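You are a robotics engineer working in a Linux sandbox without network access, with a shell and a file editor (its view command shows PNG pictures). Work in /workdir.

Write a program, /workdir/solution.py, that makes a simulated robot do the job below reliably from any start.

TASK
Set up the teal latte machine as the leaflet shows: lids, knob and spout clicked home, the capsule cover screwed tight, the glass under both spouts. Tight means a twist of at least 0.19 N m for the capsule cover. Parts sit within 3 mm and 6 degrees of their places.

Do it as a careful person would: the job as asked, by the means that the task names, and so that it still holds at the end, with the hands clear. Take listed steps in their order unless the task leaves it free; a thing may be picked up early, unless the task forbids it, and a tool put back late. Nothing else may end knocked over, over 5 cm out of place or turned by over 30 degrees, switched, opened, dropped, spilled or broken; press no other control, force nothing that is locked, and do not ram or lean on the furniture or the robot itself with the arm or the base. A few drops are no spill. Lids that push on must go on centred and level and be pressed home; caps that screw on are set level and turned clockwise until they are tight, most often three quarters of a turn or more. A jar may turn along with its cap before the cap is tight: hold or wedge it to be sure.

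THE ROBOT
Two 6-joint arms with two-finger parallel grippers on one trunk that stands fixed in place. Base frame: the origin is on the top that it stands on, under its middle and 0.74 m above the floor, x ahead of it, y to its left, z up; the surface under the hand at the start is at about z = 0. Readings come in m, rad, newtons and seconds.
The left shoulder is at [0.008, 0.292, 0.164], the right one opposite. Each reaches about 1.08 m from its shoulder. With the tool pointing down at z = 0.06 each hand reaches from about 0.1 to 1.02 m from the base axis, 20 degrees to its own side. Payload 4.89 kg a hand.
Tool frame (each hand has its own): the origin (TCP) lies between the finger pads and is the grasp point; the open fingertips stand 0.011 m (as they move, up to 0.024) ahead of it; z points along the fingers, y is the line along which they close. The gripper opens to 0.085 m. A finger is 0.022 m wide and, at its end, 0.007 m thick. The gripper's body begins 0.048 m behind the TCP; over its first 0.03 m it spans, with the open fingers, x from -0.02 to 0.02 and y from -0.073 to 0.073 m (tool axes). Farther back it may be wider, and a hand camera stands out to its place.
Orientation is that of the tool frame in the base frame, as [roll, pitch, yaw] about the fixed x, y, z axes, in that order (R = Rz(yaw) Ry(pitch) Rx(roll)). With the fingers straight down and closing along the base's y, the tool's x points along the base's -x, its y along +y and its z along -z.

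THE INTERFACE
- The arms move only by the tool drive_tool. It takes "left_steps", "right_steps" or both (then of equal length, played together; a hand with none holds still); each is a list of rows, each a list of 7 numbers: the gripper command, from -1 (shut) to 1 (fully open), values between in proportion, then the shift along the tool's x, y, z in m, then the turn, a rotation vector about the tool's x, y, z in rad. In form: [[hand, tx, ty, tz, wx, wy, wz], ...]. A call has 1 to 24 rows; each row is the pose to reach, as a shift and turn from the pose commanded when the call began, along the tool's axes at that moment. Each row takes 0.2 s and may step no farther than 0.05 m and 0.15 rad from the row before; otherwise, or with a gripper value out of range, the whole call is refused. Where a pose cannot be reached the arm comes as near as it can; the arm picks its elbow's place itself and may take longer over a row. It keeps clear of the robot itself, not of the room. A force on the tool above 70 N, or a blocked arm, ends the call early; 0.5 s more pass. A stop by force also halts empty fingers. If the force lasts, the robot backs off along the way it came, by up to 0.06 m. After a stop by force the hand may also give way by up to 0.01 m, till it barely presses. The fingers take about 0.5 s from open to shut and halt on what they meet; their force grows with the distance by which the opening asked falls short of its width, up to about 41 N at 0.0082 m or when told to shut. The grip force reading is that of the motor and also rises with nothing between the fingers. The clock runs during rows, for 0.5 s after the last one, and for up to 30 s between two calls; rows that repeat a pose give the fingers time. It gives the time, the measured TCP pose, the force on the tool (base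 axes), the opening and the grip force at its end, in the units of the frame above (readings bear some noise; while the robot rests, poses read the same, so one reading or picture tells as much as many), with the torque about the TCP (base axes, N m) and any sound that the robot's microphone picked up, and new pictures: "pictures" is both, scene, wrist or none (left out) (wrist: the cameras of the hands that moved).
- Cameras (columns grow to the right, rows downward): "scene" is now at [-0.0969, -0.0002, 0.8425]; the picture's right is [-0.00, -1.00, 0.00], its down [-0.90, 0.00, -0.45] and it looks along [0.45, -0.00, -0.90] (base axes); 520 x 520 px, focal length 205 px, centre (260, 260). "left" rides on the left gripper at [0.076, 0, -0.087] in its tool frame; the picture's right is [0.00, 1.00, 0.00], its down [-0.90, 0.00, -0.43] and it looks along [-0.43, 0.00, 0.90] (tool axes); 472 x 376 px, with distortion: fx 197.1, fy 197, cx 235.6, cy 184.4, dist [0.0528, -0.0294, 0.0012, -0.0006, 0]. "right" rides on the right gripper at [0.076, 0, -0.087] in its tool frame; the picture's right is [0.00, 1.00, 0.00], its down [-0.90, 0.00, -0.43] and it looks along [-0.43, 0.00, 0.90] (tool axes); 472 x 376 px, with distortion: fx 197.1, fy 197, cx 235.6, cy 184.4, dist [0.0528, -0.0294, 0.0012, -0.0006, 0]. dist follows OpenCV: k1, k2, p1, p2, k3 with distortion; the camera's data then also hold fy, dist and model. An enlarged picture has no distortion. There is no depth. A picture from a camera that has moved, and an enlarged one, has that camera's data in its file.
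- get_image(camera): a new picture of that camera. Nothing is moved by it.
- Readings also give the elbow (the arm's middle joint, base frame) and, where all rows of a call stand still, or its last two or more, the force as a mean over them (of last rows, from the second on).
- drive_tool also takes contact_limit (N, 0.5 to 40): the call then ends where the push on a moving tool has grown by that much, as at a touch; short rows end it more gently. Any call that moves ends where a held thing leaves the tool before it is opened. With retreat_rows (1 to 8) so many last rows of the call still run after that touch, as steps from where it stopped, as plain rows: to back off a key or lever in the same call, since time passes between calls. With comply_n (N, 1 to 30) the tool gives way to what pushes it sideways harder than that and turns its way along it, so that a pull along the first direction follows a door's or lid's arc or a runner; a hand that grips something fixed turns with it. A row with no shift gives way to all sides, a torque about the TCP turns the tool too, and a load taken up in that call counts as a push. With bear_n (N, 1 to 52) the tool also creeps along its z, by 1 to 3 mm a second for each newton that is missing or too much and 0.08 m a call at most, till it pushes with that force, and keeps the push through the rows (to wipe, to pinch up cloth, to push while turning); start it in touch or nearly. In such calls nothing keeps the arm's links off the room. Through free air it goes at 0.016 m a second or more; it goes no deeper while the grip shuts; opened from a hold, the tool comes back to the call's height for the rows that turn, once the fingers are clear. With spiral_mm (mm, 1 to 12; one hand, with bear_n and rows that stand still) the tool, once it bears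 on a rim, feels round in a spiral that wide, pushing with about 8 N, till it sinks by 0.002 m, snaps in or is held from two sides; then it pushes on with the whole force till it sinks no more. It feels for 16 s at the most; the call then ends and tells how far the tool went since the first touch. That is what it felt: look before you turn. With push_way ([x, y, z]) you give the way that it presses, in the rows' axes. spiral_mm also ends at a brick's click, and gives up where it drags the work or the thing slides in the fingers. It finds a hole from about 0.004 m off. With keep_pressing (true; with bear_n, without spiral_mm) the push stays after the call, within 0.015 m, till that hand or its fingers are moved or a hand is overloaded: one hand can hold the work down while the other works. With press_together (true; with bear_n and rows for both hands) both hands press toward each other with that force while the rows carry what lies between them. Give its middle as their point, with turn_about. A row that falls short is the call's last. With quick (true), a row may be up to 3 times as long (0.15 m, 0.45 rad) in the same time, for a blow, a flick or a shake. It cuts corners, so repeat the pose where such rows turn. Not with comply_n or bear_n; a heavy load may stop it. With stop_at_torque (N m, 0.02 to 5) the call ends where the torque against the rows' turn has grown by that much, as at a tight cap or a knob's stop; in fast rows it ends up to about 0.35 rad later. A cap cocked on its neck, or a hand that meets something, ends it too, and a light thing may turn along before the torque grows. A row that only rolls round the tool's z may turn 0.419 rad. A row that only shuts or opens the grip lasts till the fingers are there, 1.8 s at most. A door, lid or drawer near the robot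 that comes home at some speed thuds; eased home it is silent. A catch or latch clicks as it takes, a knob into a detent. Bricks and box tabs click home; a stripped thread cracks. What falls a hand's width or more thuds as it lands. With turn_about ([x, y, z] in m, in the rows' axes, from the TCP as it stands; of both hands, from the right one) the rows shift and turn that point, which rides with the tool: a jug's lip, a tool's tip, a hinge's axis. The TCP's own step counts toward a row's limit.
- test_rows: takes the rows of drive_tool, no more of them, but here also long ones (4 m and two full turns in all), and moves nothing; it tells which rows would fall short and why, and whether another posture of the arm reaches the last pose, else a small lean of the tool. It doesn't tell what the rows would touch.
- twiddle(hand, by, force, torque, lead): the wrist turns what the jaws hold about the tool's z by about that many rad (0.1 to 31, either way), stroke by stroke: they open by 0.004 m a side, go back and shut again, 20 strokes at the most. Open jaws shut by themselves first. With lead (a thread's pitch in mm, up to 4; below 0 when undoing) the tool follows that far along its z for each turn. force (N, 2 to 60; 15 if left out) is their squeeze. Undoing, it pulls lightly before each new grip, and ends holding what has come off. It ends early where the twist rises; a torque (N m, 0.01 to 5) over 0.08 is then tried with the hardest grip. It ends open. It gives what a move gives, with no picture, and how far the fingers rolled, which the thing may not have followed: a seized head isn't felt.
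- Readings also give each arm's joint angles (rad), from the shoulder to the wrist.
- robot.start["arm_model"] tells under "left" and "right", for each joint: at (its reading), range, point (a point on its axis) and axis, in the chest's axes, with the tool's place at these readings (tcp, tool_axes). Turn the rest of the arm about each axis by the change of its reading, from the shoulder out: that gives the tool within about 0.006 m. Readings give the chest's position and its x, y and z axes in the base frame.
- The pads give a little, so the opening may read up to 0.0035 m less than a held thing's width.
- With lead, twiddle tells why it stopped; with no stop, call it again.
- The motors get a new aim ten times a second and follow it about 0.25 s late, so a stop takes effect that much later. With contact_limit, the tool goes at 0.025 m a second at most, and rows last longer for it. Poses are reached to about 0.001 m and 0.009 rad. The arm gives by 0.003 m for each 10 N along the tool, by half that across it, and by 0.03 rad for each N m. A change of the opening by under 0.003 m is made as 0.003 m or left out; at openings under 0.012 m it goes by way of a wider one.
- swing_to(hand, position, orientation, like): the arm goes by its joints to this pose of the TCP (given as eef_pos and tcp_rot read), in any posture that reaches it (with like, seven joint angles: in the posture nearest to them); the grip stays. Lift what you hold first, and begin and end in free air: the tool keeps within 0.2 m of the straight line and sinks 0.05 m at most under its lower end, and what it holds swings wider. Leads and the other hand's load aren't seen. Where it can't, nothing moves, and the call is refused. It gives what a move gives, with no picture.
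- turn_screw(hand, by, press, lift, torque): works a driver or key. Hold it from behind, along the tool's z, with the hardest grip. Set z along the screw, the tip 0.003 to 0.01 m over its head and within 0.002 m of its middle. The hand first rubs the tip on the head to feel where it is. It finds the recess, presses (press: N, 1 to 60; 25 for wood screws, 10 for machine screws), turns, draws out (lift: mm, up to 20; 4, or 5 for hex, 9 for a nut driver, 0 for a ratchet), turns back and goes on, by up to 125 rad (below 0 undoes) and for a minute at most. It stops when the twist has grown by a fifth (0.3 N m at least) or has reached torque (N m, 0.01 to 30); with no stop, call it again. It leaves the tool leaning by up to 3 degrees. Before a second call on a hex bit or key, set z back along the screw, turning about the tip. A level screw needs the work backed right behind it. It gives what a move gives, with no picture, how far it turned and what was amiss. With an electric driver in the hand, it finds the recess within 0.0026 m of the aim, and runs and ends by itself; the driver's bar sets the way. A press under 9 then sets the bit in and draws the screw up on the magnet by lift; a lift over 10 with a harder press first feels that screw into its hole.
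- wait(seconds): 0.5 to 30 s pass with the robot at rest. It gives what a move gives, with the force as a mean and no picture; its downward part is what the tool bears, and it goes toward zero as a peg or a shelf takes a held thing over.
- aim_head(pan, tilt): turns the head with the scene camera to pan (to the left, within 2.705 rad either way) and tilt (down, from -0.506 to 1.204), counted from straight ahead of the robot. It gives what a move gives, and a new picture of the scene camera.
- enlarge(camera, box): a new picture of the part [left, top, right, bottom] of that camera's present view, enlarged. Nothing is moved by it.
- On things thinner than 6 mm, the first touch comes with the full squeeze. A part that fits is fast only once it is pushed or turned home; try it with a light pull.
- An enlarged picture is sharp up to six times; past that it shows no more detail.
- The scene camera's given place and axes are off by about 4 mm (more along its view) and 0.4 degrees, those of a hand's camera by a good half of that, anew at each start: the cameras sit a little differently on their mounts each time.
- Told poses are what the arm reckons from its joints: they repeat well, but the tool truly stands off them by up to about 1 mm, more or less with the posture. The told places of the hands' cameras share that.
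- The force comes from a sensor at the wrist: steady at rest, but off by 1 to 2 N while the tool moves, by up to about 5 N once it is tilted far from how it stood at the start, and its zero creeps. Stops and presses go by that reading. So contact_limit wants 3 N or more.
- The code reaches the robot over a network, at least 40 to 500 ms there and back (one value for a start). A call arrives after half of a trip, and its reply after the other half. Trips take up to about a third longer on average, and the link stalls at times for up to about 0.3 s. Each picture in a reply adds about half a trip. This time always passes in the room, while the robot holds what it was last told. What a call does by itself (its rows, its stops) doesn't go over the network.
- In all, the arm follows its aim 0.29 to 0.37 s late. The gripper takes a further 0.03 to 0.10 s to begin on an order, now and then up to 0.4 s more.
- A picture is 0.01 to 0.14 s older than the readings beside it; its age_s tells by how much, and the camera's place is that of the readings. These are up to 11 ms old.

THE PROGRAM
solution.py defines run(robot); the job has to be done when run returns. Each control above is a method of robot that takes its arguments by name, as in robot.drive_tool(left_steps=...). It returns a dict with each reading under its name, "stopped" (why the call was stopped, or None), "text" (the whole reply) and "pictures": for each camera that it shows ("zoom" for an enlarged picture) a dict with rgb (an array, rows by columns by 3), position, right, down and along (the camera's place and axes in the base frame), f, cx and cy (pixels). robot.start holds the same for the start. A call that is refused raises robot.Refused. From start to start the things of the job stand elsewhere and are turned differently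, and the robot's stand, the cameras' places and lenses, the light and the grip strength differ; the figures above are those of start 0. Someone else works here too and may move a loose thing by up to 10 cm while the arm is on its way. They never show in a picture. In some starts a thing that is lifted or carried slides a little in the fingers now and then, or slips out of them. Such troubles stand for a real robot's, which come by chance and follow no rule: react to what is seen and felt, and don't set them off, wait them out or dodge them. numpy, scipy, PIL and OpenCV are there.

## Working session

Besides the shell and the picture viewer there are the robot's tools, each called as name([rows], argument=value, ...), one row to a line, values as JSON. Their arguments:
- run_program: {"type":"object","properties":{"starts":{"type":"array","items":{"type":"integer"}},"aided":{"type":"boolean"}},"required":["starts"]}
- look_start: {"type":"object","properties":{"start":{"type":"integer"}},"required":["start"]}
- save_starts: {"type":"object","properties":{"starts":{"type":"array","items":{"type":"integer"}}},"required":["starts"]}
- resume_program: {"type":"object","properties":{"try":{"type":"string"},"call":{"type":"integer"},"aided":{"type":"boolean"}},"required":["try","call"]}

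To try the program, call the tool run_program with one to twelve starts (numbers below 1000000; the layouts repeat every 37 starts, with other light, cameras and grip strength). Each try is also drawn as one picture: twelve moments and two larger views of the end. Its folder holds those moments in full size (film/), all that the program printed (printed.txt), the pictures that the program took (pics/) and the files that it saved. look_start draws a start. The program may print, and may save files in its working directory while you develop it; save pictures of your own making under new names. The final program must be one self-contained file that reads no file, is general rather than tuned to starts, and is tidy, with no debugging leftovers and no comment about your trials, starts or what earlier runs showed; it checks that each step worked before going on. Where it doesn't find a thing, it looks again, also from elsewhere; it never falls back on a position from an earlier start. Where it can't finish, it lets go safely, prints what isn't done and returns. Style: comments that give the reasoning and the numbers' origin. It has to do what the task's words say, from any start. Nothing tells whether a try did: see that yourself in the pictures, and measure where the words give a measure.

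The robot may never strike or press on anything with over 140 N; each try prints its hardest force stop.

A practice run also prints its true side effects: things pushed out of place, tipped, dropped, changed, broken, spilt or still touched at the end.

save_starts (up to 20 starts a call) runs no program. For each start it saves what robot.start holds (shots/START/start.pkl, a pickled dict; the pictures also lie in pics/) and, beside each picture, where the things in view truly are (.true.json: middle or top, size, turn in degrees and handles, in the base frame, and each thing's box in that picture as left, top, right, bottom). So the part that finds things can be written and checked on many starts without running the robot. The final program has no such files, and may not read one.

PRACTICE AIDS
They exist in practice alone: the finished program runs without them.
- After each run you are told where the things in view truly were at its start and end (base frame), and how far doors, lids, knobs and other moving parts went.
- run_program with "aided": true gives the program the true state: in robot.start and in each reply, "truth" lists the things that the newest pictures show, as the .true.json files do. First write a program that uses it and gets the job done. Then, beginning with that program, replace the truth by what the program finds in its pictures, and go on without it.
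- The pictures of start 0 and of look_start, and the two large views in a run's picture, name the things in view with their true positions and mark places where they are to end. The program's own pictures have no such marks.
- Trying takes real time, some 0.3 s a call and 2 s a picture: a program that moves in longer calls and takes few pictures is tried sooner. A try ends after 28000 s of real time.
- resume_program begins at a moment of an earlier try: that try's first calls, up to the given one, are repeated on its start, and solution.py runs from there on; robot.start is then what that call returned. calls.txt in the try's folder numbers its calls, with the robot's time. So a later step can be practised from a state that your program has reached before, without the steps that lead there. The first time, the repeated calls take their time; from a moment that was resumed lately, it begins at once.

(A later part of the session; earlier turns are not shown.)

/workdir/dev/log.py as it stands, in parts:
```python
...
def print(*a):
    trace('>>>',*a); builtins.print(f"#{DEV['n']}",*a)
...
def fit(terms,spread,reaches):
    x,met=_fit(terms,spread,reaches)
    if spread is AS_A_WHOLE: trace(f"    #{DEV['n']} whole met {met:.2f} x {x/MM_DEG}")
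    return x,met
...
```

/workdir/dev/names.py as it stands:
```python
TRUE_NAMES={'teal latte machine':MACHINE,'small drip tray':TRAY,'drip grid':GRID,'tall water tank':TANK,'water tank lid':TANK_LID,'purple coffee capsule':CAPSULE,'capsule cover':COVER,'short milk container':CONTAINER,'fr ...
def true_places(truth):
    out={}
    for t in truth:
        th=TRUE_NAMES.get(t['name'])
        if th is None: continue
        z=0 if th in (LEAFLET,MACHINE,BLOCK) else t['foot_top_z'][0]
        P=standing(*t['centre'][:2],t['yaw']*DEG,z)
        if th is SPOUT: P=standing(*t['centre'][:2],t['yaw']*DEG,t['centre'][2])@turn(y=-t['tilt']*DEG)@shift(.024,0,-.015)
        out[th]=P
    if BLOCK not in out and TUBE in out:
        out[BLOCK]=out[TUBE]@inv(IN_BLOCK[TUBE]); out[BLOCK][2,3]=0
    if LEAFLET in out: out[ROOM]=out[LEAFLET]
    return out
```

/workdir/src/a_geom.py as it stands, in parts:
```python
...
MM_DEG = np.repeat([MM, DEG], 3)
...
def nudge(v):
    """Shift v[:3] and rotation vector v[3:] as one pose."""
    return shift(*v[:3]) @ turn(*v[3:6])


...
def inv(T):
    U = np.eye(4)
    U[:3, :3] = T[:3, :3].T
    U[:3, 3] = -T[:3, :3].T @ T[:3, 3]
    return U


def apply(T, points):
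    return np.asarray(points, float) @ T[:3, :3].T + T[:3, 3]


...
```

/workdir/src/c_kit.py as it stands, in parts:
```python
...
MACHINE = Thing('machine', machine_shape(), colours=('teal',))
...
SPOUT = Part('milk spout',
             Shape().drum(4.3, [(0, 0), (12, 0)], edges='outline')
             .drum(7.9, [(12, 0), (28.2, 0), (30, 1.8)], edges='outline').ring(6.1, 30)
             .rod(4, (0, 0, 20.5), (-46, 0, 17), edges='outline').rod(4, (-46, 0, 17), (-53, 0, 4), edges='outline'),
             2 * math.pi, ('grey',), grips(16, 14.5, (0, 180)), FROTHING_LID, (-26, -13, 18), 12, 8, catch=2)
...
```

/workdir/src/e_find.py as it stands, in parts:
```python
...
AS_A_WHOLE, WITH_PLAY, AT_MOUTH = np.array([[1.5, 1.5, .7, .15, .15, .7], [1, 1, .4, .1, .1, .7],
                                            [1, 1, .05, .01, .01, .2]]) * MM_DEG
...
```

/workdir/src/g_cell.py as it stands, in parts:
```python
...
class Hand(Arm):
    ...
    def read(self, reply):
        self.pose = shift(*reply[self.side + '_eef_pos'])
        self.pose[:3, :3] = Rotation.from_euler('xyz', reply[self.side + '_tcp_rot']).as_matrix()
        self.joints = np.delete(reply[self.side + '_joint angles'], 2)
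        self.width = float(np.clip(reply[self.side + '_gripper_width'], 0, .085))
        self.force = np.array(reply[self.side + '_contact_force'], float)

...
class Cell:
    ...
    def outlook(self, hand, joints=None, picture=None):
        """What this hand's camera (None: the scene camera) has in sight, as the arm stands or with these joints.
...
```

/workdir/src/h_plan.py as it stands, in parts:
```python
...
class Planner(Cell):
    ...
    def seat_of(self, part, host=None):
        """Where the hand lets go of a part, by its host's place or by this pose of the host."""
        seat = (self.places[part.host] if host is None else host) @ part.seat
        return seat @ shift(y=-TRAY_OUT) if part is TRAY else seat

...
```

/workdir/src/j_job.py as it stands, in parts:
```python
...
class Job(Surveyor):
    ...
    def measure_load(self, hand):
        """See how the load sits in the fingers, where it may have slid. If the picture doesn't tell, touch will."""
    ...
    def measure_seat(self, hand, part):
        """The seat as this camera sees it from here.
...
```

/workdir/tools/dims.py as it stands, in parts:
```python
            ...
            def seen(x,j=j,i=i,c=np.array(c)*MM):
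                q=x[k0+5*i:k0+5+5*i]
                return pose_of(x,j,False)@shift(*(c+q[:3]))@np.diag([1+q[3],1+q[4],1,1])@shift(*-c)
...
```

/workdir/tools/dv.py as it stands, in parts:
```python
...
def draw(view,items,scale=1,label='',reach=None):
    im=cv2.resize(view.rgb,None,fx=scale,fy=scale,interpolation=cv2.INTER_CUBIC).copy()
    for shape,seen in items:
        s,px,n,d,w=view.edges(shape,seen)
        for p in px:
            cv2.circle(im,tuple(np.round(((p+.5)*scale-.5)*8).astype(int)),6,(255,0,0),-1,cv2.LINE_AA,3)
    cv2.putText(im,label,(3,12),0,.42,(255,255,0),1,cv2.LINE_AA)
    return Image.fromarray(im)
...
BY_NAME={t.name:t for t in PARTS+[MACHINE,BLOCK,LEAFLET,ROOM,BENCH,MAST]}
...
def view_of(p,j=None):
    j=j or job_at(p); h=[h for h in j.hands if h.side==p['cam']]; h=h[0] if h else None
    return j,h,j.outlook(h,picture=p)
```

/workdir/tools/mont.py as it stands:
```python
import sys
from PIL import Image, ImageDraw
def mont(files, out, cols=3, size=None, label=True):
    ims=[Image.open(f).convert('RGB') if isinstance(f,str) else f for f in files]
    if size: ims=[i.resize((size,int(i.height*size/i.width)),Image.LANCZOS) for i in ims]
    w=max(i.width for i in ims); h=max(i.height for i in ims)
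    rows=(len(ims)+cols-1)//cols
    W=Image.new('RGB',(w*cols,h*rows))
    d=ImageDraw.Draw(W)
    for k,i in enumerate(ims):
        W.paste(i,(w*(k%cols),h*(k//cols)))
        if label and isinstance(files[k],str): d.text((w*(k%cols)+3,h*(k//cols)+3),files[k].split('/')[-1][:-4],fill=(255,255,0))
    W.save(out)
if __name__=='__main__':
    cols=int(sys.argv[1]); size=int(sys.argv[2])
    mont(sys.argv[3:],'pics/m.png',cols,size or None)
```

run_program(starts=[111,112,114,118], aided=true)

```text
start 111: the program ran to its end; ended at 461 s after 289 calls; force stops 0; side effects: none; picture: runs/015_start111/film.png
truly, at the start (base frame, m): teal latte machine middle [0.373, -0.061, 0.092], turned -94.0 degrees; small drip tray middle [0.122, -0.079, 0.012], turned -168.0 degrees; drip grid middle [0.526, 0.214, 0.007], turned 114.0 degrees; tall water tank middle [0.259, 0.342, 0.07], turned -142.0 degrees; short milk container middle [0.468, -0.384, 0.048], turned 72.0 degrees; suction tube middle [0.273, -0.353, 0.069], turned -79.0 degrees; latte glass middle [0.171, 0.129, 0.038], turned -28.0 degrees; water tank lid middle [0.461, 0.332, 0.013], turned -142.0 degrees; capsule cover middle [0.222, 0.027, 0.023], turned -92.0 degrees; frothing lid middle [0.366, -0.378, 0.015], turned 92.0 degrees; froth knob middle [0.251, -0.424, 0.011], turned -26.0 degrees; milk spout middle [0.259, -0.282, 0.038], turned -79.0 degrees; leaflet middle [0.624, -0.07, 0.233], turned -90.0 degrees; letter d middle [0.443, -0.546, 0.038], turned -90.0 degrees; letter h middle [0.387, -0.546, 0.038], turned -90.0 degrees; letter e middle [0.443, -0.592, 0.038], turned -90.0 degrees
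truly, at the end (base frame, m): teal latte machine middle [0.373, -0.061, 0.092], turned -94.0 degrees; small drip tray middle [0.122, -0.079, 0.012], turned -168.0 degrees; drip grid middle [0.526, 0.214, 0.007], turned 114.0 degrees; tall water tank middle [0.259, 0.342, 0.07], turned -142.0 degrees; short milk container middle [0.322, -0.152, 0.06], turned 86.0 degrees; suction tube middle [0.326, -0.165, 0.083], turned 26.0 degrees; latte glass middle [0.171, 0.129, 0.038], turned -28.0 degrees; water tank lid middle [0.461, 0.332, 0.013], turned -142.0 degrees; capsule cover middle [0.222, 0.027, 0.023], turned -92.0 degrees; frothing lid middle [0.322, -0.152, 0.116], turned -94.0 degrees; froth knob middle [0.325, -0.166, 0.142], turned 53.0 degrees; milk spout middle [0.259, -0.282, 0.038], turned -78.0 degrees; leaflet middle [0.624, -0.07, 0.233], turned -90.0 degrees; drying block middle [0.264, -0.308, 0.018], turned -78.0 degrees; letter d middle [0.443, -0.546, 0.038], turned -90.0 degrees; letter h middle [0.387, -0.546, 0.038], turned -90.0 degrees
#71 Trouble: the milk container has slipped out of the fingers.
#232 Trouble: the froth knob has slipped out of the fingers.
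#288 Not fitted: []
off: 9
calls 289 time 461 cpu 98

start 112: the program ran to its end; ended at 383 s after 208 calls; force stops 0; side effects: none; picture: runs/015_start112/film.png
truly, at the start (base frame, m): teal latte machine middle [0.397, -0.015, 0.092], turned -91.0 degrees; small drip tray middle [0.4, 0.21, 0.012], turned 13.0 degrees; drip grid middle [0.138, 0.123, 0.007], turned -12.0 degrees; tall water tank middle [0.337, 0.421, 0.07], turned 115.0 degrees; purple coffee capsule middle [0.449, -0.221, 0.013], turned -43.0 degrees; short milk container middle [0.242, -0.334, 0.048], turned -25.0 degrees; suction tube middle [0.342, -0.299, 0.069], turned -86.0 degrees; latte glass middle [0.223, 0.138, 0.038], turned 163.0 degrees; water tank lid middle [0.509, 0.303, 0.013], turned -126.0 degrees; capsule cover middle [0.265, 0.239, 0.023], turned 126.0 degrees; frothing lid middle [0.221, -0.078, 0.015], turned -42.0 degrees; froth knob middle [0.344, -0.417, 0.011], turned -25.0 degrees; milk spout middle [0.337, -0.227, 0.038], turned -86.0 degrees; leaflet middle [0.624, -0.02, 0.233], turned -90.0 degrees; drying block middle [0.339, -0.252, 0.018], turned -86.0 degrees
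truly, at the end (base frame, m): teal latte machine middle [0.397, -0.015, 0.092], turned -91.0 degrees; small drip tray middle [0.4, 0.21, 0.012], turned 13.0 degrees; drip grid middle [0.138, 0.123, 0.007], turned -12.0 degrees; tall water tank middle [0.337, 0.421, 0.07], turned 115.0 degrees; purple coffee capsule middle [0.422, -0.018, 0.188], turned 2.0 degrees; short milk container middle [0.242, -0.334, 0.048], turned -25.0 degrees; suction tube middle [0.342, -0.299, 0.069], turned -86.0 degrees; latte glass middle [0.222, 0.14, 0.038], turned 163.0 degrees; water tank lid middle [0.509, 0.303, 0.013], turned -126.0 degrees; capsule cover middle [0.421, -0.019, 0.198], turned -55.0 degrees; frothing lid middle [0.221, -0.078, 0.015], turned -42.0 degrees; froth knob middle [0.344, -0.417, 0.011], turned -25.0 degrees; milk spout middle [0.337, -0.227, 0.038], turned -86.0 degrees; leaflet middle [0.624, -0.02, 0.233], turned -90.0 degrees; drying block middle [0.339, -0.252, 0.018], turned -86.0 degrees; letter d middle [0.443, -0.496, 0.038], turned -90.0 degrees
#46 TRUTH MOVED purple coffee capsule [0.449, -0.221, 0.013] -> [0.417, -0.265, 0.013] tilt 0
#48 Trouble: the capsule does not show where it was.
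#83 Trouble: the capsule has slipped out of the fingers.
#154 Trouble: the capsule cover has slipped out of the fingers.
#207 Not fitted: []
off: 10
calls 208 time 383 cpu 74

start 114: the program ran to its end; ended at 725 s after 423 calls; force stops 0; side effects: none; picture: runs/015_start114/film.png
truly, at the start (base frame, m): teal latte machine middle [0.373, 0.084, 0.092], turned -93.0 degrees; small drip tray middle [0.455, 0.301, 0.012], turned -48.0 degrees; drip grid middle [0.201, 0.177, 0.007], turned -137.0 degrees; tall water tank middle [0.545, 0.469, 0.07], turned 26.0 degrees; purple coffee capsule middle [0.085, 0.22, 0.013], turned 44.0 degrees; short milk container middle [0.518, -0.206, 0.048], turned -8.0 degrees; suction tube middle [0.259, -0.203, 0.069], turned -120.0 degrees; latte glass middle [0.378, 0.516, 0.038], turned -31.0 degrees; water tank lid middle [0.365, 0.409, 0.013], turned -94.0 degrees; capsule cover middle [0.313, 0.308, 0.023], turned 151.0 degrees; frothing lid middle [0.386, -0.233, 0.015], turned 95.0 degrees; froth knob middle [0.402, -0.15, 0.011], turned -21.0 degrees; milk spout middle [0.295, -0.141, 0.038], turned -120.0 degrees; leaflet middle [0.624, 0.08, 0.233], turned -90.0 degrees; drying block middle [0.282, -0.163, 0.018], turned -120.0 degrees
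truly, at the end (base frame, m): teal latte machine middle [0.373, 0.084, 0.092], turned -93.0 degrees; small drip tray middle [0.455, 0.301, 0.012], turned -48.0 degrees; drip grid middle [0.201, 0.177, 0.007], turned -137.0 degrees; tall water tank middle [0.545, 0.469, 0.07], turned 26.0 degrees; purple coffee capsule middle [0.085, 0.22, 0.013], turned 44.0 degrees; short milk container middle [0.323, -0.008, 0.06], turned 87.0 degrees; suction tube middle [0.327, -0.022, 0.083], turned 43.0 degrees; latte glass middle [0.378, 0.516, 0.038], turned -31.0 degrees; water tank lid middle [0.365, 0.409, 0.013], turned -94.0 degrees; capsule cover middle [0.313, 0.308, 0.023], turned 151.0 degrees; frothing lid middle [0.323, -0.008, 0.116], turned -93.0 degrees; froth knob middle [0.402, -0.15, 0.011], turned -21.0 degrees; milk spout middle [0.07, -0.22, 0.011], turned 59.0 degrees; leaflet middle [0.624, 0.08, 0.233], turned -90.0 degrees; letter d middle [0.443, -0.396, 0.038], turned -90.0 degrees; letter h middle [0.387, -0.396, 0.038], turned -90.0 degrees
#140 Trouble: the suction tube has slipped out of the fingers.
#210 Trouble: the milk spout has slipped out of the fingers.
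#282 Trouble: the milk spout is nowhere to be seen.
#352 Trouble: the milk spout is nowhere to be seen.
#421 Trouble: the milk spout is nowhere to be seen.
#421 Giving up: the milk spout could not be fitted.
#422 Not fitted: ['milk spout']
off: 9
calls 423 time 724 cpu 88

start 118: the program ran to its end; ended at 1036 s after 648 calls; force stops 0; side effects: none; picture: runs/015_start118/film.png
truly, at the start (base frame, m): teal latte machine middle [0.385, 0.027, 0.092], turned -90.0 degrees; small drip tray middle [0.171, 0.298, 0.012], turned 87.0 degrees; drip grid middle [0.119, -0.094, 0.007], turned 123.0 degrees; tall water tank middle [0.512, 0.283, 0.07], turned -120.0 degrees; purple coffee capsule middle [0.438, -0.175, 0.013], turned 145.0 degrees; short milk container middle [0.307, -0.35, 0.048], turned 97.0 degrees; suction tube middle [0.271, -0.246, 0.069], turned -89.0 degrees; latte glass middle [0.371, 0.255, 0.038], turned 26.0 degrees; water tank lid middle [0.177, 0.109, 0.013], turned 177.0 degrees; capsule cover middle [0.21, 0.005, 0.023], turned -43.0 degrees; frothing lid middle [0.469, -0.316, 0.015], turned 134.0 degrees; froth knob middle [0.174, -0.201, 0.011], turned 72.0 degrees; milk spout middle [0.27, -0.173, 0.038], turned -89.0 degrees; leaflet middle [0.623, -0.024, 0.233], turned -88.0 degrees; letter d middle [0.443, -0.496, 0.038], turned -90.0 degrees; letter h middle [0.387, -0.496, 0.038], turned -90.0 degrees
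truly, at the end (base frame, m): teal latte machine middle [0.385, 0.028, 0.092], turned -90.0 degrees; small drip tray middle [0.339, 0.024, 0.02], turned -90.0 degrees; drip grid middle [0.339, 0.025, 0.033], turned -90.0 degrees; tall water tank middle [0.406, 0.118, 0.082], turned 90.0 degrees; purple coffee capsule middle [0.411, 0.026, 0.188], turned 140.0 degrees; short milk container middle [0.341, -0.067, 0.06], turned 90.0 degrees; latte glass middle [0.338, 0.024, 0.078], turned 175.0 degrees; water tank lid middle [0.406, 0.118, 0.159], turned -89.0 degrees; capsule cover middle [0.41, 0.025, 0.198], turned 158.0 degrees; frothing lid middle [0.341, -0.067, 0.117], turned -90.0 degrees; froth knob middle [0.345, -0.081, 0.143], turned 73.0 degrees; milk spout middle [0.328, -0.017, 0.135], turned -90.0 degrees; leaflet middle [0.623, -0.024, 0.233], turned -88.0 degrees; letter d middle [0.443, -0.496, 0.038], turned -90.0 degrees; letter h middle [0.387, -0.496, 0.038], turned -90.0 degrees; drying block middle [0.271, -0.199, 0.018], turned -89.0 degrees
#94 TRUTH MOVED drip grid [0.119, -0.094, 0.007] -> [0.116, -0.155, 0.007] tilt 0
#95 TRUTH MOVED drip grid [0.116, -0.155, 0.007] -> [0.116, -0.166, 0.007] tilt 0
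#96 Trouble: the drip grid does not show where it was.
#647 Not fitted: []
off: []
calls 648 time 1036 cpu 98
```

```bash
cd /workdir; sed -n '/SPILL milk/,$p' runs/015_start114/trace.txt | cut -c1-170 | head -70
```

```text
#207 == SPILL milk spout 60
#210 t=314 == lose milk spout 
>>> Trouble: the milk spout has slipped out of the fingers.
#210 t=318 == back_off
    #212 review left machine met 0.67 moved 0.6 
    #213 review left tank lid met 0.91 moved 0.9 
    #214 review scene drip grid met 0.77 moved 0.8 
    #215 review left glass met 0.90 moved 2.9 
    #216 review left capsule cover met 0.93 moved 2.1 
    #217 review left froth knob met 0.88 moved 3.2 
    #218 review left water tank met 0.79 moved 2.4 
    #219 review left drip tray met 0.75 moved 0.9 
#219 t=322 == go_and_see right milk spout  
    #222 identify milk spout -> 0.10 milk spout [ 133.09 -130.73    7.96] lean 90 vs truth [ 73.58 106.72 -22.7 ] -88.2
#224 t=337 == tiles
    #230 search 2 rests, 7 views, 1.4 s
        0.49 milk spout [  99.28 -214.61    7.96] lean 90 vs truth [ 39.77  22.84 -22.7 ] 174.4
        0.45 milk spout [  84.19 -252.21    7.96] lean 90 vs truth [ 24.68 -14.76 -22.7 ] 17.2
#230 t=337 == go_and_see right milk spout  
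    #233 identify milk spout -> 0.41 milk spout [  63.79 -192.21    7.96] lean 90 vs truth [  4.27  45.24 -22.7 ] -174.0
    #234 identify milk spout -> 0.38 milk spout [  63.07 -193.36    7.96] lean 90 vs truth [  3.56  44.09 -22.7 ] -173.9
    #235 identify milk spout -> 0.38 milk spout [  63.37 -192.87    7.96] lean 90 vs truth [  3.85  44.58 -22.7 ] -174.3
    #236 search 2 rests, 1 views, 0.1 s
#236 t=346 == go_and_see right patch  
    #238 search 2 rests, 1 views, 0.1 s
#238 t=352 == go_and_see right patch  
    #241 search 2 rests, 1 views, 0.2 s
#241 t=362 == go_and_see right patch  
    #243 search 2 rests, 1 views, 0.1 s
#243 t=368 == go_and_see right patch  
    #245 search 2 rests, 1 views, 0.1 s
#245 t=374 == go_and_see right patch  
    #247 search 2 rests, 1 views, 0.1 s
#247 t=376 == go_and_see left patch  
    #251 search 2 rests, 1 views, 0.2 s
#251 t=388 == go_and_see right patch  
    #255 search 2 rests, 1 views, 0.1 s
#255 t=398 == go_and_see left patch  
    #258 search 2 rests, 1 views, 0.1 s
#258 t=403 == go_and_see right patch  
    #261 search 2 rests, 1 views, 0.1 s
#261 t=410 == go_and_see right patch  
    #264 search 2 rests, 1 views, 0.1 s
#264 t=418 == go_and_see left patch  
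    #267 search 2 rests, 1 views, 0.1 s
#267 t=426 == go_and_see left patch  
    #271 search 2 rests, 1 views, 0.3 s
#271 t=437 == go_and_see left patch  
    #273 search 2 rests, 1 views, 0.1 s
#273 t=440 == go_and_see left patch  
    #275 search 2 rests, 1 views, 0.1 s
#275 t=445 == go_and_see left patch  
    #278 search 2 rests, 1 views, 0.1 s
#278 t=452 == go_and_see left patch  
    #280 search 2 rests, 1 views, 0.1 s
#280 t=456 == go_and_see left patch  
    #282 search 2 rests, 1 views, 0.1 s
>>> Trouble: the milk spout is nowhere to be seen.
#282 t=460 == back_off
    #283 review scene machine met 0.82 moved 0.4 
    #284 review scene tank lid met 0.83 moved 0.3 
    #285 review scene capsule met 0.82 moved 0.8 
    #286 review scene drip grid met 0.77 moved 0.8 
    #287 review left glass met 0.93 moved 1.7 
    #288 review scene capsule cover met 0.76 moved 2.6 
    #289 review right drying block met 0.88 moved 0.4 
    #290 review right froth knob met 0.89 moved 1.2 
    #291 review left water tank met 0.76 moved 0.1 
    #292 review scene drip tray met 0.62 moved 1.2 
#294 t=465 == tiles
```

```bash
cd /workdir && grep -v "review\|^        0\.\|final" runs/015_start118/trace.txt | grep "==\|>>>" | cut -c1-130 | awk '{printf "%s | ", $0} END {print ""}' | sed 's/ == / /g' | cut -c1-7000
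```

```text
#0 t=0 get_bearings | #1 t=0 tiles | #7 t=0 calibrate left | #7 t=0 go_and_see left machine     | #10 t=21 go_and_see left machine     | #12 t=25 go_and_see left machine     | #15 t=32 calibrate right | #15 t=32 go_and_see right machine     | #18 t=40 go_and_see right machine     | #20 t=43 go_and_see right machine     | #24 t=53 go_and_see left tank lid   | #27 t=59 go_and_see right drip grid   | #35 t=76 go_and_see right suction tube   | #37 t=88 go_and_see right milk spout   | #39 t=93 go_and_see right milk container   | #43 t=97 go_and_see left drip tray   | #46 t=110 take drip tray [right cost 4.8 tilt 12 w 56] | #63 t=136 hand_on drip tray [right cost 4.8 tilt 12 w 56]  | #63 t=136 put drip tray [right cost 3.4 tilt 12 w 56] | #75 t=166 finish right drip tray  | #75 t=166 slide_tray right | #91 t=181 take drip grid [left cost 3.4 tilt 26 w 56] | >>> TRUTH MOVED drip grid [0.119, -0.094, 0.007] -> [0.116, -0.155, 0.007] tilt 0 | >>> TRUTH MOVED drip grid [0.116, -0.155, 0.007] -> [0.116, -0.166, 0.007] tilt 0 | #96 t=196 lose drip grid  | >>> Trouble: the drip grid does not show where it was. | #96 t=196 back_off | #108 t=210 tiles | #114 t=210 go_and_see right drip grid   | #117 t=219 detour drip grid | #117 t=219 take drip grid [right cost 7.2 tilt -15 w 74 BENCH] | #135 t=237 hand_on drip grid [right cost 7.2 tilt -15 w 74 BENCH]  | #135 t=237 set_down right  | #147 t=259 take drip grid [right cost 6.0 tilt 26 w 56] | #165 t=278 hand_on drip grid [right cost 6.0 tilt 26 w 56]  | #165 t=278 put drip grid [right cost 2.0 tilt 26 w 56] | #200 t=337 finish right drip grid  | #208 t=337 take water tank [left cost 1.3 tilt 0 w 54] | #230 t=362 hand_on water tank [left cost 1.3 tilt 0 w 54]  | #230 t=362 put water tank [left cost 0.8 tilt 0 w 54] | #242 t=391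 finish left water tank  | #252 t=391 take tank lid [right cost 1.7 tilt 0 w 12] | #271 t=417 hand_on tank lid [right cost 1.7 tilt 0 w 12]  | #271 t=417 put tank lid [right cost 0.6 tilt 0 w 12] | #284 t=446 finish right tank lid  | #292 t=446 take capsule [right cost 1.2 tilt 0 w 26] | #307 t=461 hand_on capsule [right cost 1.2 tilt 0 w 26]  | #307 t=461 put capsule [right cost 0.5 tilt 0 w 26] | #319 t=486 finish right capsule  | #327 t=486 take capsule cover [left cost 1.7 tilt 0 w 55] | #346 t=511 hand_on capsule cover [left cost 1.7 tilt 0 w 55]  | #346 t=511 put capsule cover [left cost 1.1 tilt 0 w 55] | #356 t=533 screw left | #360 t=594 finish left capsule cover  | #367 t=594 take milk container [right cost 3.3 tilt 15 w 54] | #385 t=618 hand_on milk container [right cost 3.3 tilt 15 w 54]  | #385 t=618 put milk container [right cost 1.7 tilt 15 w 54] | #459 t=728 finish right milk container  | #464 t=728 take frothing lid [right cost 1.6 tilt 0 w 55] | #481 t=749 hand_on frothing lid [right cost 1.6 tilt 0 w 55]  | #481 t=749 put frothing lid [right cost 0.8 tilt 0 w 55] | #497 t=782 finish right frothing lid  | #502 t=782 take suction tube [right cost 1.3 tilt 0 w 16] | #517 t=799 hand_on suction tube [right cost 1.3 tilt 0 w 16]  | #517 t=799 put suction tube [right cost 0.6 tilt 0 w 16] | #532 t=839 finish right suction tube  | #537 t=839 take froth knob [right cost 3.9 tilt -15 w 28] | #548 t=853 hand_on froth knob [right cost 3.9 tilt -15 w 28]  | #548 t=853 put froth knob [right cost 2.7 tilt -15 w 28] | #569 t=892 finish right froth knob  | #569 t=892 press_with_fingertips right froth knob | #585 t=913 take milk spout [left cost 2.8 tilt 0 w 16] | #596 t=932 hand_on milk spout [left cost 2.8 tilt 0 w 16]  | #596 t=932 put milk spout [left cost 1.7 tilt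 0 w 16] | #612 t=964 finish left milk spout  | #616 t=964 take glass [left cost 3.4 tilt -60 w 52] | #632 t=990 hand_on glass [left cost 3.4 tilt -60 w 52]  | #632 t=990 put glass [left cost 2.9 tilt -60 w 52] | #644 t=1027 finish left glass  | #645 t=1027 wind_up | #645 t=1027 back_off | #647 t=1036 back_off | >>> Not fitted: [] | 
```

```bash
cd /workdir && sed -n '/^#165 t=278 == put/,/^#208/p;/^#385 t=618 == put/,/^#464/p' runs/015_start118/trace.txt | grep -v review | sed 's/stopped in row//; s/ M=[^]]*]//; s/ ff=[0-9.]*//' | cut -c1-175; ls runs/015_start118/fits | sed -n 1,200p | tr '\n' ' ' | cut -c1-100
```

```text
#165 t=278 == put drip grid [right cost 2.0 tilt 26 w 56]
    #168 measure_load drip grid met 0.71 moved [-0.11 -0.   -0.02] [ 0.05  0.02 -0.01] vs truth [ 0.64 -0.83 -0.03] -0.3
    #169 whole met 0.52 x [ 0.3  -0.93  0.21  0.01  0.03 -0.2 ]
    #169 measure_seat drip tray met 0.56 moved [-0.59  0.12  0.04] [ 0.   -0.    0.03] vs truth [-1.35 -0.15  0.36] -0.1
    #169 measure_seat drip tray socket met 0.67 moved [-0.44 -0.05  0.  ] [ 0. -0. -0.] vs truth [-1.79 -0.2   0.36] -0.1
    #175 t=303 drive_tool right p=[305.1  23.5  62. ] F=[-0.7  0.   0.3] w=56.1  7 (right hand): TOUCH
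    #176 measure_load drip grid met 0.72 moved [-0.07  0.01  0.05] [ 0.03  0.02 -0.03] vs truth [ 0.67 -0.43  0.02] 0.0
    #183 t=313 drive_tool right p=[304.6  23.8  62.2] F=[0.1 0.  0. ] w=56.1  6 (right hand): TOUCH
    #184 measure_load drip grid met 0.72 moved [-0.04  0.01  0.07] [0.05 0.02 0.01] vs truth [ 0.33 -0.32  0.52] 0.1
    #190 t=322 drive_tool right p=[304.3  24.   62.1] F=[-0.3  0.  -0.2] w=56.1  7 (right hand): TOUCH
    #191 measure_load drip grid met 0.82 moved [-0.13 -0.01 -0.17] [-0.24 -0.02 -0.02] vs truth [-0.36 -0.09  0.95] -0.3
    #198 t=333 drive_tool right p=[306.4  24.   56.1] F=[-0.5 -0.1  0.4] w=56.1  11 (right hand): TOUCH
    drip grid: load - goal [ 0.79 -0.01 -0.12] F=[-0.5 -0.1  0.4]
#200 t=337 == finish right drip grid 
    #201 check drip grid met 0.88 moved [ 0.35 -0.07 -0.28] [ 0.31 -0.03 -0.18] vs truth [-0.43 -0.27  0.08] -0.3
#208 t=337 == take water tank [left cost 1.3 tilt 0 w 54]
#385 t=618 == put milk container [right cost 1.7 tilt 15 w 54]
    #388 measure_load milk container met 0.61 moved [-0.01 -0.19  0.14] [-0.06  0.01 -0.04] vs truth [ 0.16 -1.59  0.19] 0.1
    #389 whole met 0.56 x [-0.09  0.11 -0.01  0.01  0.08  0.04]
    #389 measure_seat machine met 0.64 moved [ 0.01  0.03 -0.01] [ 0.    0.04 -0.02] vs truth [ 0.28 -0.81  0.05] 0.1
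    #389 measure_seat machine socket met 0.62 moved [ 0.01 -0.08  0.  ] [-0.    0.   -0.01] vs truth [ 0.29 -0.89  0.05] 0.1
    #395 t=638 drive_tool right p=[340.6 -73.  111.9] F=[ 0.  -1.4 -1.2] w=53.9  6 (right hand): TOUCH
    #396 measure_load milk container met 0.67 moved [ 0.06 -0.78 -1.26] [0.21 1.37 0.08] vs truth [-0.57 -3.19 -0.23] 0.2
    #403 t=649 drive_tool right p=[340.5 -73.9 112.1] F=[ 0.5 -1.5  0.2] w=53.9  7 (right hand): TOUCH
    #404 measure_load milk container met 0.57 moved [-0.08  0.08  0.03] [ 0.03 -0.25 -0.01] vs truth [ 0.45 -0.91  0.19] -0.1
    #411 t=659 drive_tool right p=[340.8 -75.1 111.5] F=[ 0.3 -2.5 -0.1] w=53.9  7 (right hand): TOUCH
    #412 measure_load milk container met 0.70 moved [ 0.01  0.12 -0.02] [-0.   -0.18 -0.06] vs truth [-0.39 -1.42  0.54] 0.4
    #419 t=670 drive_tool right p=[340.7 -73.7 112.5] F=[ 0.4 -1.4  0.3] w=53.9  8 (right hand): TOUCH
    #420 measure_load milk container met 0.60 moved [ 0.02 -0.07  0.02] [-0.05  0.04  0.04] vs truth [-0.39 -1.09  0.56] -0.1
    #427 t=681 drive_tool right p=[341.3 -75.2 111.5] F=[ 0.  -1.5 -0.2] w=53.9  7 (right hand): TOUCH
    #428 measure_load milk container met 0.67 moved [ 0.04  0.18 -0.04] [-0.03 -0.04  0.01] vs truth [-0.03 -1.49  0.51] -0.1
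    #435 t=692 drive_tool right p=[339.9 -75.  111. ] F=[ 0.4 -1.7 -1.3] w=53.9  8 (right hand): TOUCH
    #436 measure_load milk container met 0.62 moved [-0.01  0.02 -0.03] [ 0.01 -0.07 -0.08] vs truth [ 0.29 -0.79 -0.06] 0.2
    #443 t=703 drive_tool right p=[341.7 -73.8 112.5] F=[ 0.  -1.7  0.2] w=53.9  7 (right hand): TOUCH
    #444 measure_load milk container met 0.60 moved [ 0.02 -0.15  0.02] [-0.02 -0.01 -0.02] vs truth [-0.45 -2.   -0.57] -0.2
    #449 t=711 drive_tool right p=[339.7 -73.9 112.2] F=[ 0.4 -2.  -0.5] w=53.9  8 (right hand): TOUCH
    #450 measure_load milk container met 0.67 moved [-0.24 -0.74  0.04] [ 0.18  0.31 -0.21] vs truth [-0.3  -3.01  0.17] 0.0
    #457 t=724 drive_tool right p=[340.5 -75.5  98.2] F=[ 0.2 -1.4  0.4] w=53.9  16 (right hand): TOUCH
    milk container: load - goal [ 0.09 -1.87 -0.7 ] F=[ 0.2 -1.4  0.4]
#459 t=728 == finish right milk container 
    #460 check milk container met 0.62 moved [-0.17 -1.2  -0.66] [0.01 0.13 0.59] vs truth [-0.76 -1.17  0.26] 0.7
#464 t=728 == take frothing lid [right cost 1.6 tilt 0 w 55]
0015_machine.jpg 0022_machine.jpg 0026_tank_lid.jpg 0027_frothing_lid.jpg 0031_drip_grid.jpg 0032_wa
```

```bash
cd /workdir && python3 tools/mont.py 3 472 runs/015_start114/fits/0222*.jpg runs/015_start114/fits/0233*.jpg runs/015_start114/fits/0234*.jpg runs/015_start118/fits/03[89]*.jpg 2>&1; ls runs/015_start118/fits/03[89]*
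```

```text
runs/015_start118/fits/0380_milk_container.jpg
runs/015_start118/fits/0388_milk_container.jpg
runs/015_start118/fits/0389_machine.jpg
runs/015_start118/fits/0389_machine_socket.jpg
runs/015_start118/fits/0396_milk_container.jpg
```

View /workdir/pics/m.png

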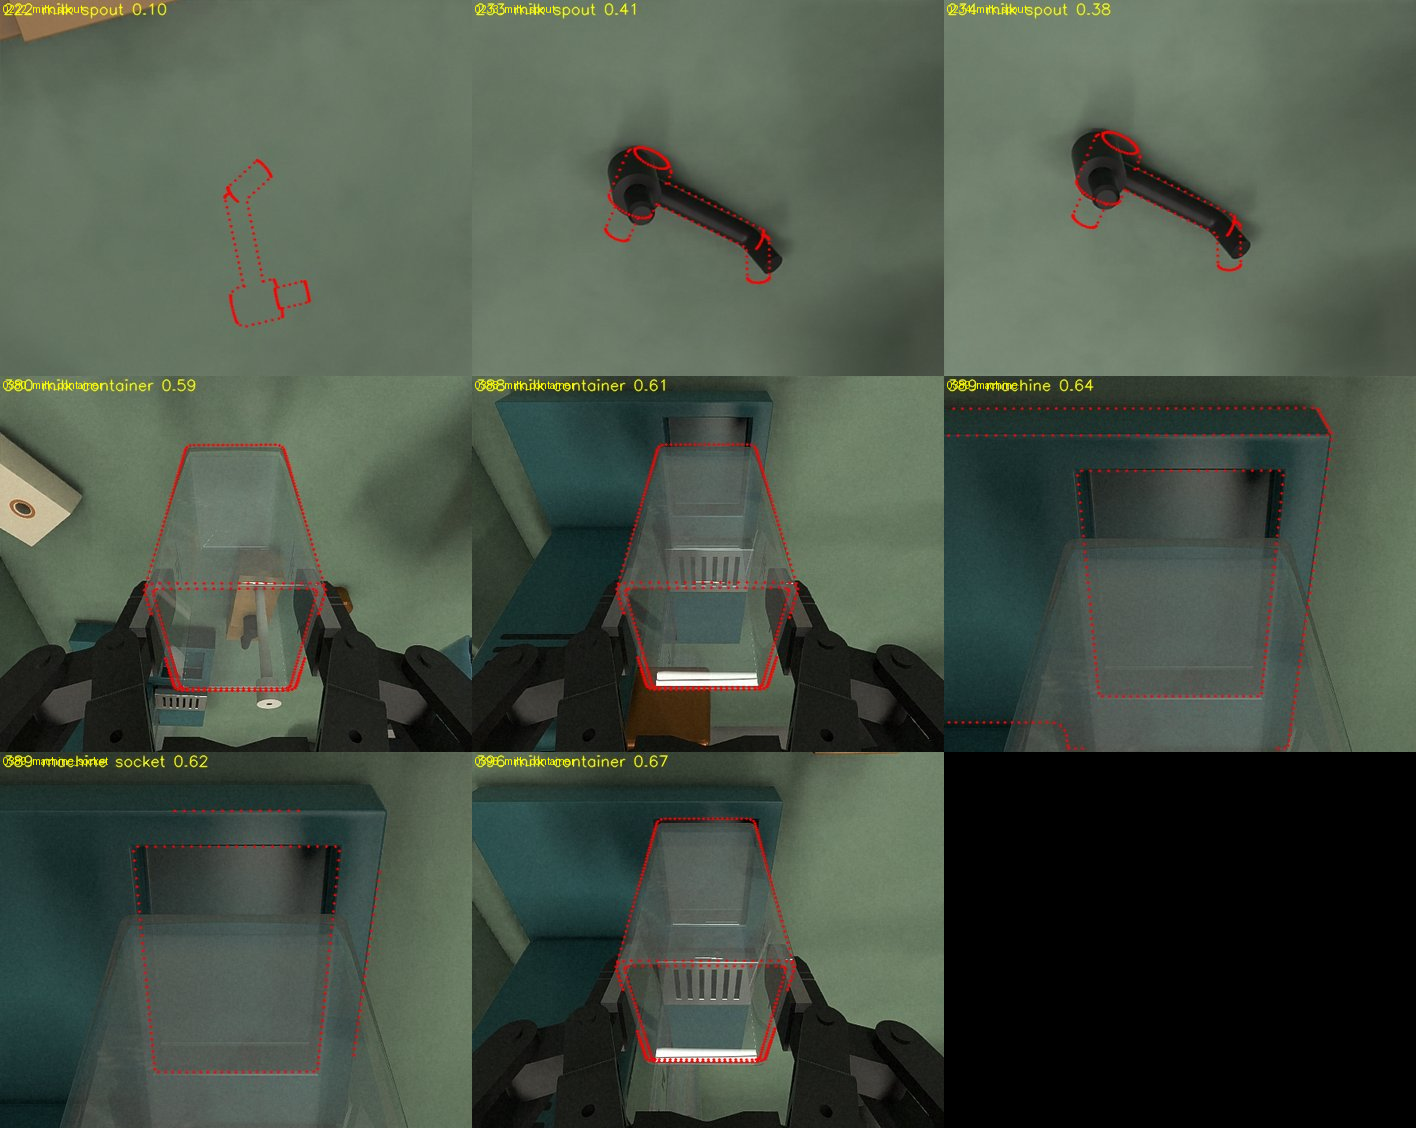

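```bash
cd /workdir && cat > dev/t53.py <<'E'
exec(open('/workdir/tools/dv.py').read())
import collections
C='/workdir/data/seat_cases.pkl'
if not os.path.exists(C):
    out=[]
    for d in sorted(glob.glob('/workdir/runs/01[4-9]*')):
        L=pickle.load(open(d+'/log.pkl','rb')); done=set()
        for k,p in enumerate(L):
            if p['stage']=='measure_seat' and L[k-1]['stage']=='measure_load':
                name=p['hands'][p['cam']]['load'][0]
                if name not in done: done.add(name); out.append((d[-12:],name,L[k-1],p))
    pickle.dump(out,open(C,'wb'))
R=collections.defaultdict(list)
for run,name,pl,ps in pickle.load(open(C,'rb')):
    if len(sys.argv)>1 and not any(n in name for n in sys.argv[1].split(',')): continue
    for p in (pl,ps): p['rgb']=cv2.imdecode(p['rgb'],cv2.IMREAD_UNCHANGED)
    j,h,v=view_of(ps); part=BY_NAME[name]; TP=true_places(ps['truth'].values())
    j.look=lambda *a,**k: j.outlook(h,picture=pl); j.measure_load(h)
    j.look=lambda *a,**k: j.outlook(h,picture=ps)
    try: s=j.measure_seat(h,part)
    except Trouble: print(run,name,'trouble'); continue
    M=TP[MACHINE][:3,:3].T
    es=M@(s[:3,3]-j.seat_of(part,TP[part.host])[:3,3])*1e3
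    TL=true_places(pl['truth'].values())[part]
    mid=0 if part is SPOUT else part.height/2
    el=M@(apply(h.load_pose,(0,0,mid))-apply(TL,(0,0,mid)))*1e3
    e0=M@(j.seat_of(part)[:3,3]-j.seat_of(part,TP[part.host])[:3,3])*1e3
    R[name].append(np.r_[es[:2],el[:2],(es-el)[:2],e0[:2]])
for name,r in R.items():
    r=np.array(r); print(f'{name:15s} n={len(r)} seat {r[:,:2].mean(0)}±{r[:,:2].std(0)} load {r[:,2:4].mean(0)}±{r[:,2:4].std(0)} rel {r[:,4:6].mean(0)}±{r[:,4:6].std(0)} max {np.abs(r[:,4:6]).max(0)} prior {r[:,6:].mean(0)}±{r[:,6:].std(0)}')
E
python3 dev/t53.py; grep -c TOUCH runs/015*/trace.txt; grep "load - goal" runs/015*/trace.txt | cut -c10-100
```

```text
/014_start81 drip tray trouble
drip tray       n=12 seat [0.16 0.14]±[0.51 0.67] load [ 0.27 -1.11]±[0.41 1.07] rel [-0.11  1.25]±[0.48 0.94] max [0.87 2.72] prior [ 0.18 -0.05]±[0.44 0.31]
drip grid       n=13 seat [-0.17 -1.44]±[0.37 0.61] load [-0.07  0.22]±[0.6  0.76] rel [-0.1  -1.65]±[0.43 0.67] max [0.73 2.61] prior [ 0.08 -0.03]±[0.46 0.38]
water tank      n=13 seat [-0.04 -0.02]±[0.52 0.52] load [-0.61  0.14]±[0.51 0.36] rel [ 0.57 -0.15]±[0.33 0.54] max [1.33 1.11] prior [ 0.02 -0.28]±[0.5  0.46]
tank lid        n=13 seat [-0.21  0.3 ]±[0.81 0.37] load [-0.38  0.09]±[0.77 0.37] rel [0.17 0.21]±[0.48 0.38] max [0.92 0.85] prior [-0.3  -0.07]±[0.69 0.68]
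capsule         n=14 seat [-0.19 -0.08]±[0.44 0.56] load [ 0.02 -0.34]±[0.55 0.35] rel [-0.21  0.26]±[0.44 0.52] max [1.1  1.75] prior [-0.08  0.1 ]±[0.52 0.28]
capsule cover   n=14 seat [-0.11 -0.45]±[0.87 0.35] load [-0.13  0.1 ]±[0.47 0.35] rel [ 0.01 -0.56]±[0.69 0.41] max [1.27 1.05] prior [-0.08  0.1 ]±[0.52 0.28]
milk container  n=15 seat [0.04 0.05]±[0.45 0.61] load [0.11 0.48]±[0.69 0.29] rel [-0.07 -0.43]±[0.51 0.64] max [1.27 1.56] prior [0.02 0.17]±[0.49 0.59]
frothing lid    n=15 seat [-0.03  0.08]±[0.66 0.52] load [-0.05  0.12]±[0.56 0.4 ] rel [ 0.02 -0.04]±[0.64 0.48] max [1.83 0.81] prior [0.05 0.2 ]±[0.59 0.68]
suction tube    n=14 seat [-0.49 -0.27]±[0.43 0.62] load [ 0.36 -0.09]±[0.64 0.64] rel [-0.84 -0.19]±[0.89 0.8 ] max [2.64 1.93] prior [-0.18 -0.16]±[0.52 0.45]
froth knob      n=13 seat [ 0.11 -0.27]±[0.69 0.41] load [-0.   -0.03]±[0.51 0.5 ] rel [ 0.11 -0.24]±[0.46 0.52] max [1.15 0.97] prior [ 0.48 -0.  ]±[0.87 0.75]
milk spout      n=11 seat [-0.41 -0.06]±[0.55 0.54] load [-0.27 -0.24]±[0.98 0.38] rel [-0.14  0.17]±[1.2 0.5] max [2.51 0.96] prior [ 0.47 -0.26]±[0.44 0.45]
glass           n=11 seat [ 0.07 -0.56]±[0.28 0.99] load [-0.03  0.05]±[0.26 0.35] rel [ 0.1  -0.61]±[0.31 0.77] max [0.72 1.74] prior [0.62 0.24]±[0.46 0.79]
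runs/015_start111/trace.txt:4
runs/015_start112/trace.txt:2
runs/015_start114/trace.txt:3
runs/015_start118/trace.txt:27
start111/trace.txt:    milk container: load - goal [ 0.53  0.3  -1.04] F=[0.  0.4 1. ]
start111/trace.txt:    frothing lid: load - goal [ 0.16 -0.29  1.52] F=[ 0.5 -0.2  1.7]
start111/trace.txt:    suction tube: load - goal [0.06 0.71 0.79] F=[0.3 0.4 1.3]
start111/trace.txt:    froth knob: load - goal [ 0.37 -0.07  0.98] F=[ 0.2 -0.3  1.2]
start112/trace.txt:    capsule: load - goal [ 0.32  0.5  -1.41] F=[-0.2  0.   0.7]
start112/trace.txt:    capsule cover: load - goal [0.09 0.11 4.35] F=[-0.4 -1.2 -0.8]
start114/trace.txt:    milk container: load - goal [-0.88  0.5  -1.04] F=[-1.   0.1  1.9]
start114/trace.txt:    frothing lid: load - goal [0.07 0.31 1.5 ] F=[-0.2  0.3  1.1]
start114/trace.txt:    suction tube: load - goal [ 0.54  0.49 -0.41] F=[ 1.  -1.9  3.1]
start118/trace.txt:    drip tray: load - goal [0.74 0.01 0.84] F=[0.  0.  0.8]
start118/trace.txt:    drip grid: load - goal [ 0.79 -0.01 -0.12] F=[-0.5 -0.1  0.4]
start118/trace.txt:    water tank: load - goal [ 0.81 -0.3  -0.02] F=[0.3 1.2 0.9]
start118/trace.txt:    tank lid: load - goal [0.16 0.43 1.34] F=[ 0.  -0.9  1.8]
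start118/trace.txt:    capsule: load - goal [ 0.26  0.52 -1.02] F=[ 0.2 -0.9  0.5]
start118/trace.txt:    capsule cover: load - goal [-0.66 -0.12  3.66] F=[0.2 0.4 0.5]
start118/trace.txt:    milk container: load - goal [ 0.09 -1.87 -0.7 ] F=[ 0.2 -1.4  0.4]
start118/trace.txt:    frothing lid: load - goal [-0.29  0.39  1.25] F=[ 0.  -0.5  1.1]
start118/trace.txt:    suction tube: load - goal [ 0.66 -1.03  0.09] F=[ 0.2 -0.4  0.9]
start118/trace.txt:    froth knob: load - goal [0.43 0.07 1.47] F=[ 0.7 -0.3  1.7]
start118/trace.txt:    milk spout: load - goal [ 0.05 -0.36  1.02] F=[0.5 0.3 1.6]
start118/trace.txt:    glass: load - goal [ 0.13 -0.85  0.93] F=[-1.4  0.3  2.7]
```

```bash
cd /workdir && cat > dev/t54.py <<'E'
exec(open('/workdir/tools/dv.py').read())
ims=[]
for run,name,pl,ps in pickle.load(open('/workdir/data/seat_cases.pkl','rb')):
    if sys.argv[1] not in name: continue
    ps['rgb']=cv2.imdecode(ps['rgb'],cv2.IMREAD_UNCHANGED)
    j,h,v=view_of(ps); part=BY_NAME[name]; TP=true_places(ps['truth'].values())
    host=j.places[part.host]; seen=inv(v.pose)@host
    x,met=fit([(v,t.shape,lambda x,there=inv(host)@j.places[t]: seen@nudge(x)@there) for t in (MACHINE,)],AS_A_WHOLE,(5,3,2,1.2,.8,.8))
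    x2,met2=fit([(v,t.shape,lambda x,there=inv(host)@j.places[t]: seen@nudge(x)@there) for t in (MACHINE,*j.seated)],AS_A_WHOLE,(5,3,2,1.2,.8,.8))
    print(run,x/MM_DEG,round(met,2),x2/MM_DEG,round(met2,2))
    v.rgb=np.uint8(255*(v.rgb/255)**.55)
    ims.append(draw(v,[(t.shape,seen@nudge(x)@inv(host)@j.places[t]) for t in (MACHINE,part.host)],1.7,run))
mont(ims[int(sys.argv[2]):][:4],'pics/m.png',2,800)
E
python3 dev/t54.py grid 0
```

```text
/014_start74 [-1.08 -0.39  0.11  0.04  0.07 -0.72] 0.47 [-1.7  -1.02  0.55  0.02  0.06 -0.76] 0.55
/014_start75 [-0.26 -0.13 -0.24 -0.02  0.04 -0.38] 0.57 [-0.7  -0.31  0.14 -0.   -0.01 -0.29] 0.58
/014_start76 [ 0.45 -0.49 -0.18  0.03  0.02 -0.06] 0.48 [ 0.28 -0.76  0.05  0.01  0.02 -0.07] 0.49
/014_start77 [ 0.24  0.51 -0.16 -0.01  0.06 -0.8 ] 0.58 [ 0.19 -0.45 -0.19  0.01  0.03 -0.07] 0.46
/014_start78 [-0.02  0.12 -0.25 -0.01  0.06 -0.67] 0.64 [-0.27 -1.44  0.3   0.02  0.04 -0.25] 0.65
/014_start79 [ 0.1  -0.22 -0.32  0.02  0.   -0.1 ] 0.57 [-0.2  -1.37  0.31  0.05 -0.   -0.13] 0.57
/014_start80 [ 0.58 -0.32  0.05  0.03  0.01 -0.07] 0.54 [ 0.15 -0.86  0.48  0.01 -0.01 -0.16] 0.6
/014_start81 [-0.09 -0.46  0.18  0.02  0.09 -1.3 ] 0.55 [ 0.09 -0.27  0.01  0.01  0.1  -1.16] 0.6
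/014_start82 [-0.87  0.4  -0.04 -0.02  0.05 -0.74] 0.6 [-0.94 -0.73  0.11 -0.01  0.05 -0.08] 0.62
/014_start83 [ 0.37  0.26 -0.33  0.    0.09 -0.64] 0.62 [ 0.11 -1.43  0.18  0.04  0.05 -0.18] 0.57
/014_start84 [-0.12  0.72 -0.34 -0.02  0.05 -0.72] 0.58 [-0.68 -0.56  0.19 -0.03  0.06 -0.14] 0.57
/014_start85 [ 0.55 -0.05 -0.22  0.02  0.11 -0.72] 0.55 [ 0.64 -0.8  -0.28  0.03  0.04 -0.26] 0.48
015_start118 [ 0.56  0.33 -0.16 -0.02  0.06 -0.75] 0.58 [ 0.3  -0.93  0.21  0.01  0.03 -0.2 ] 0.52
```

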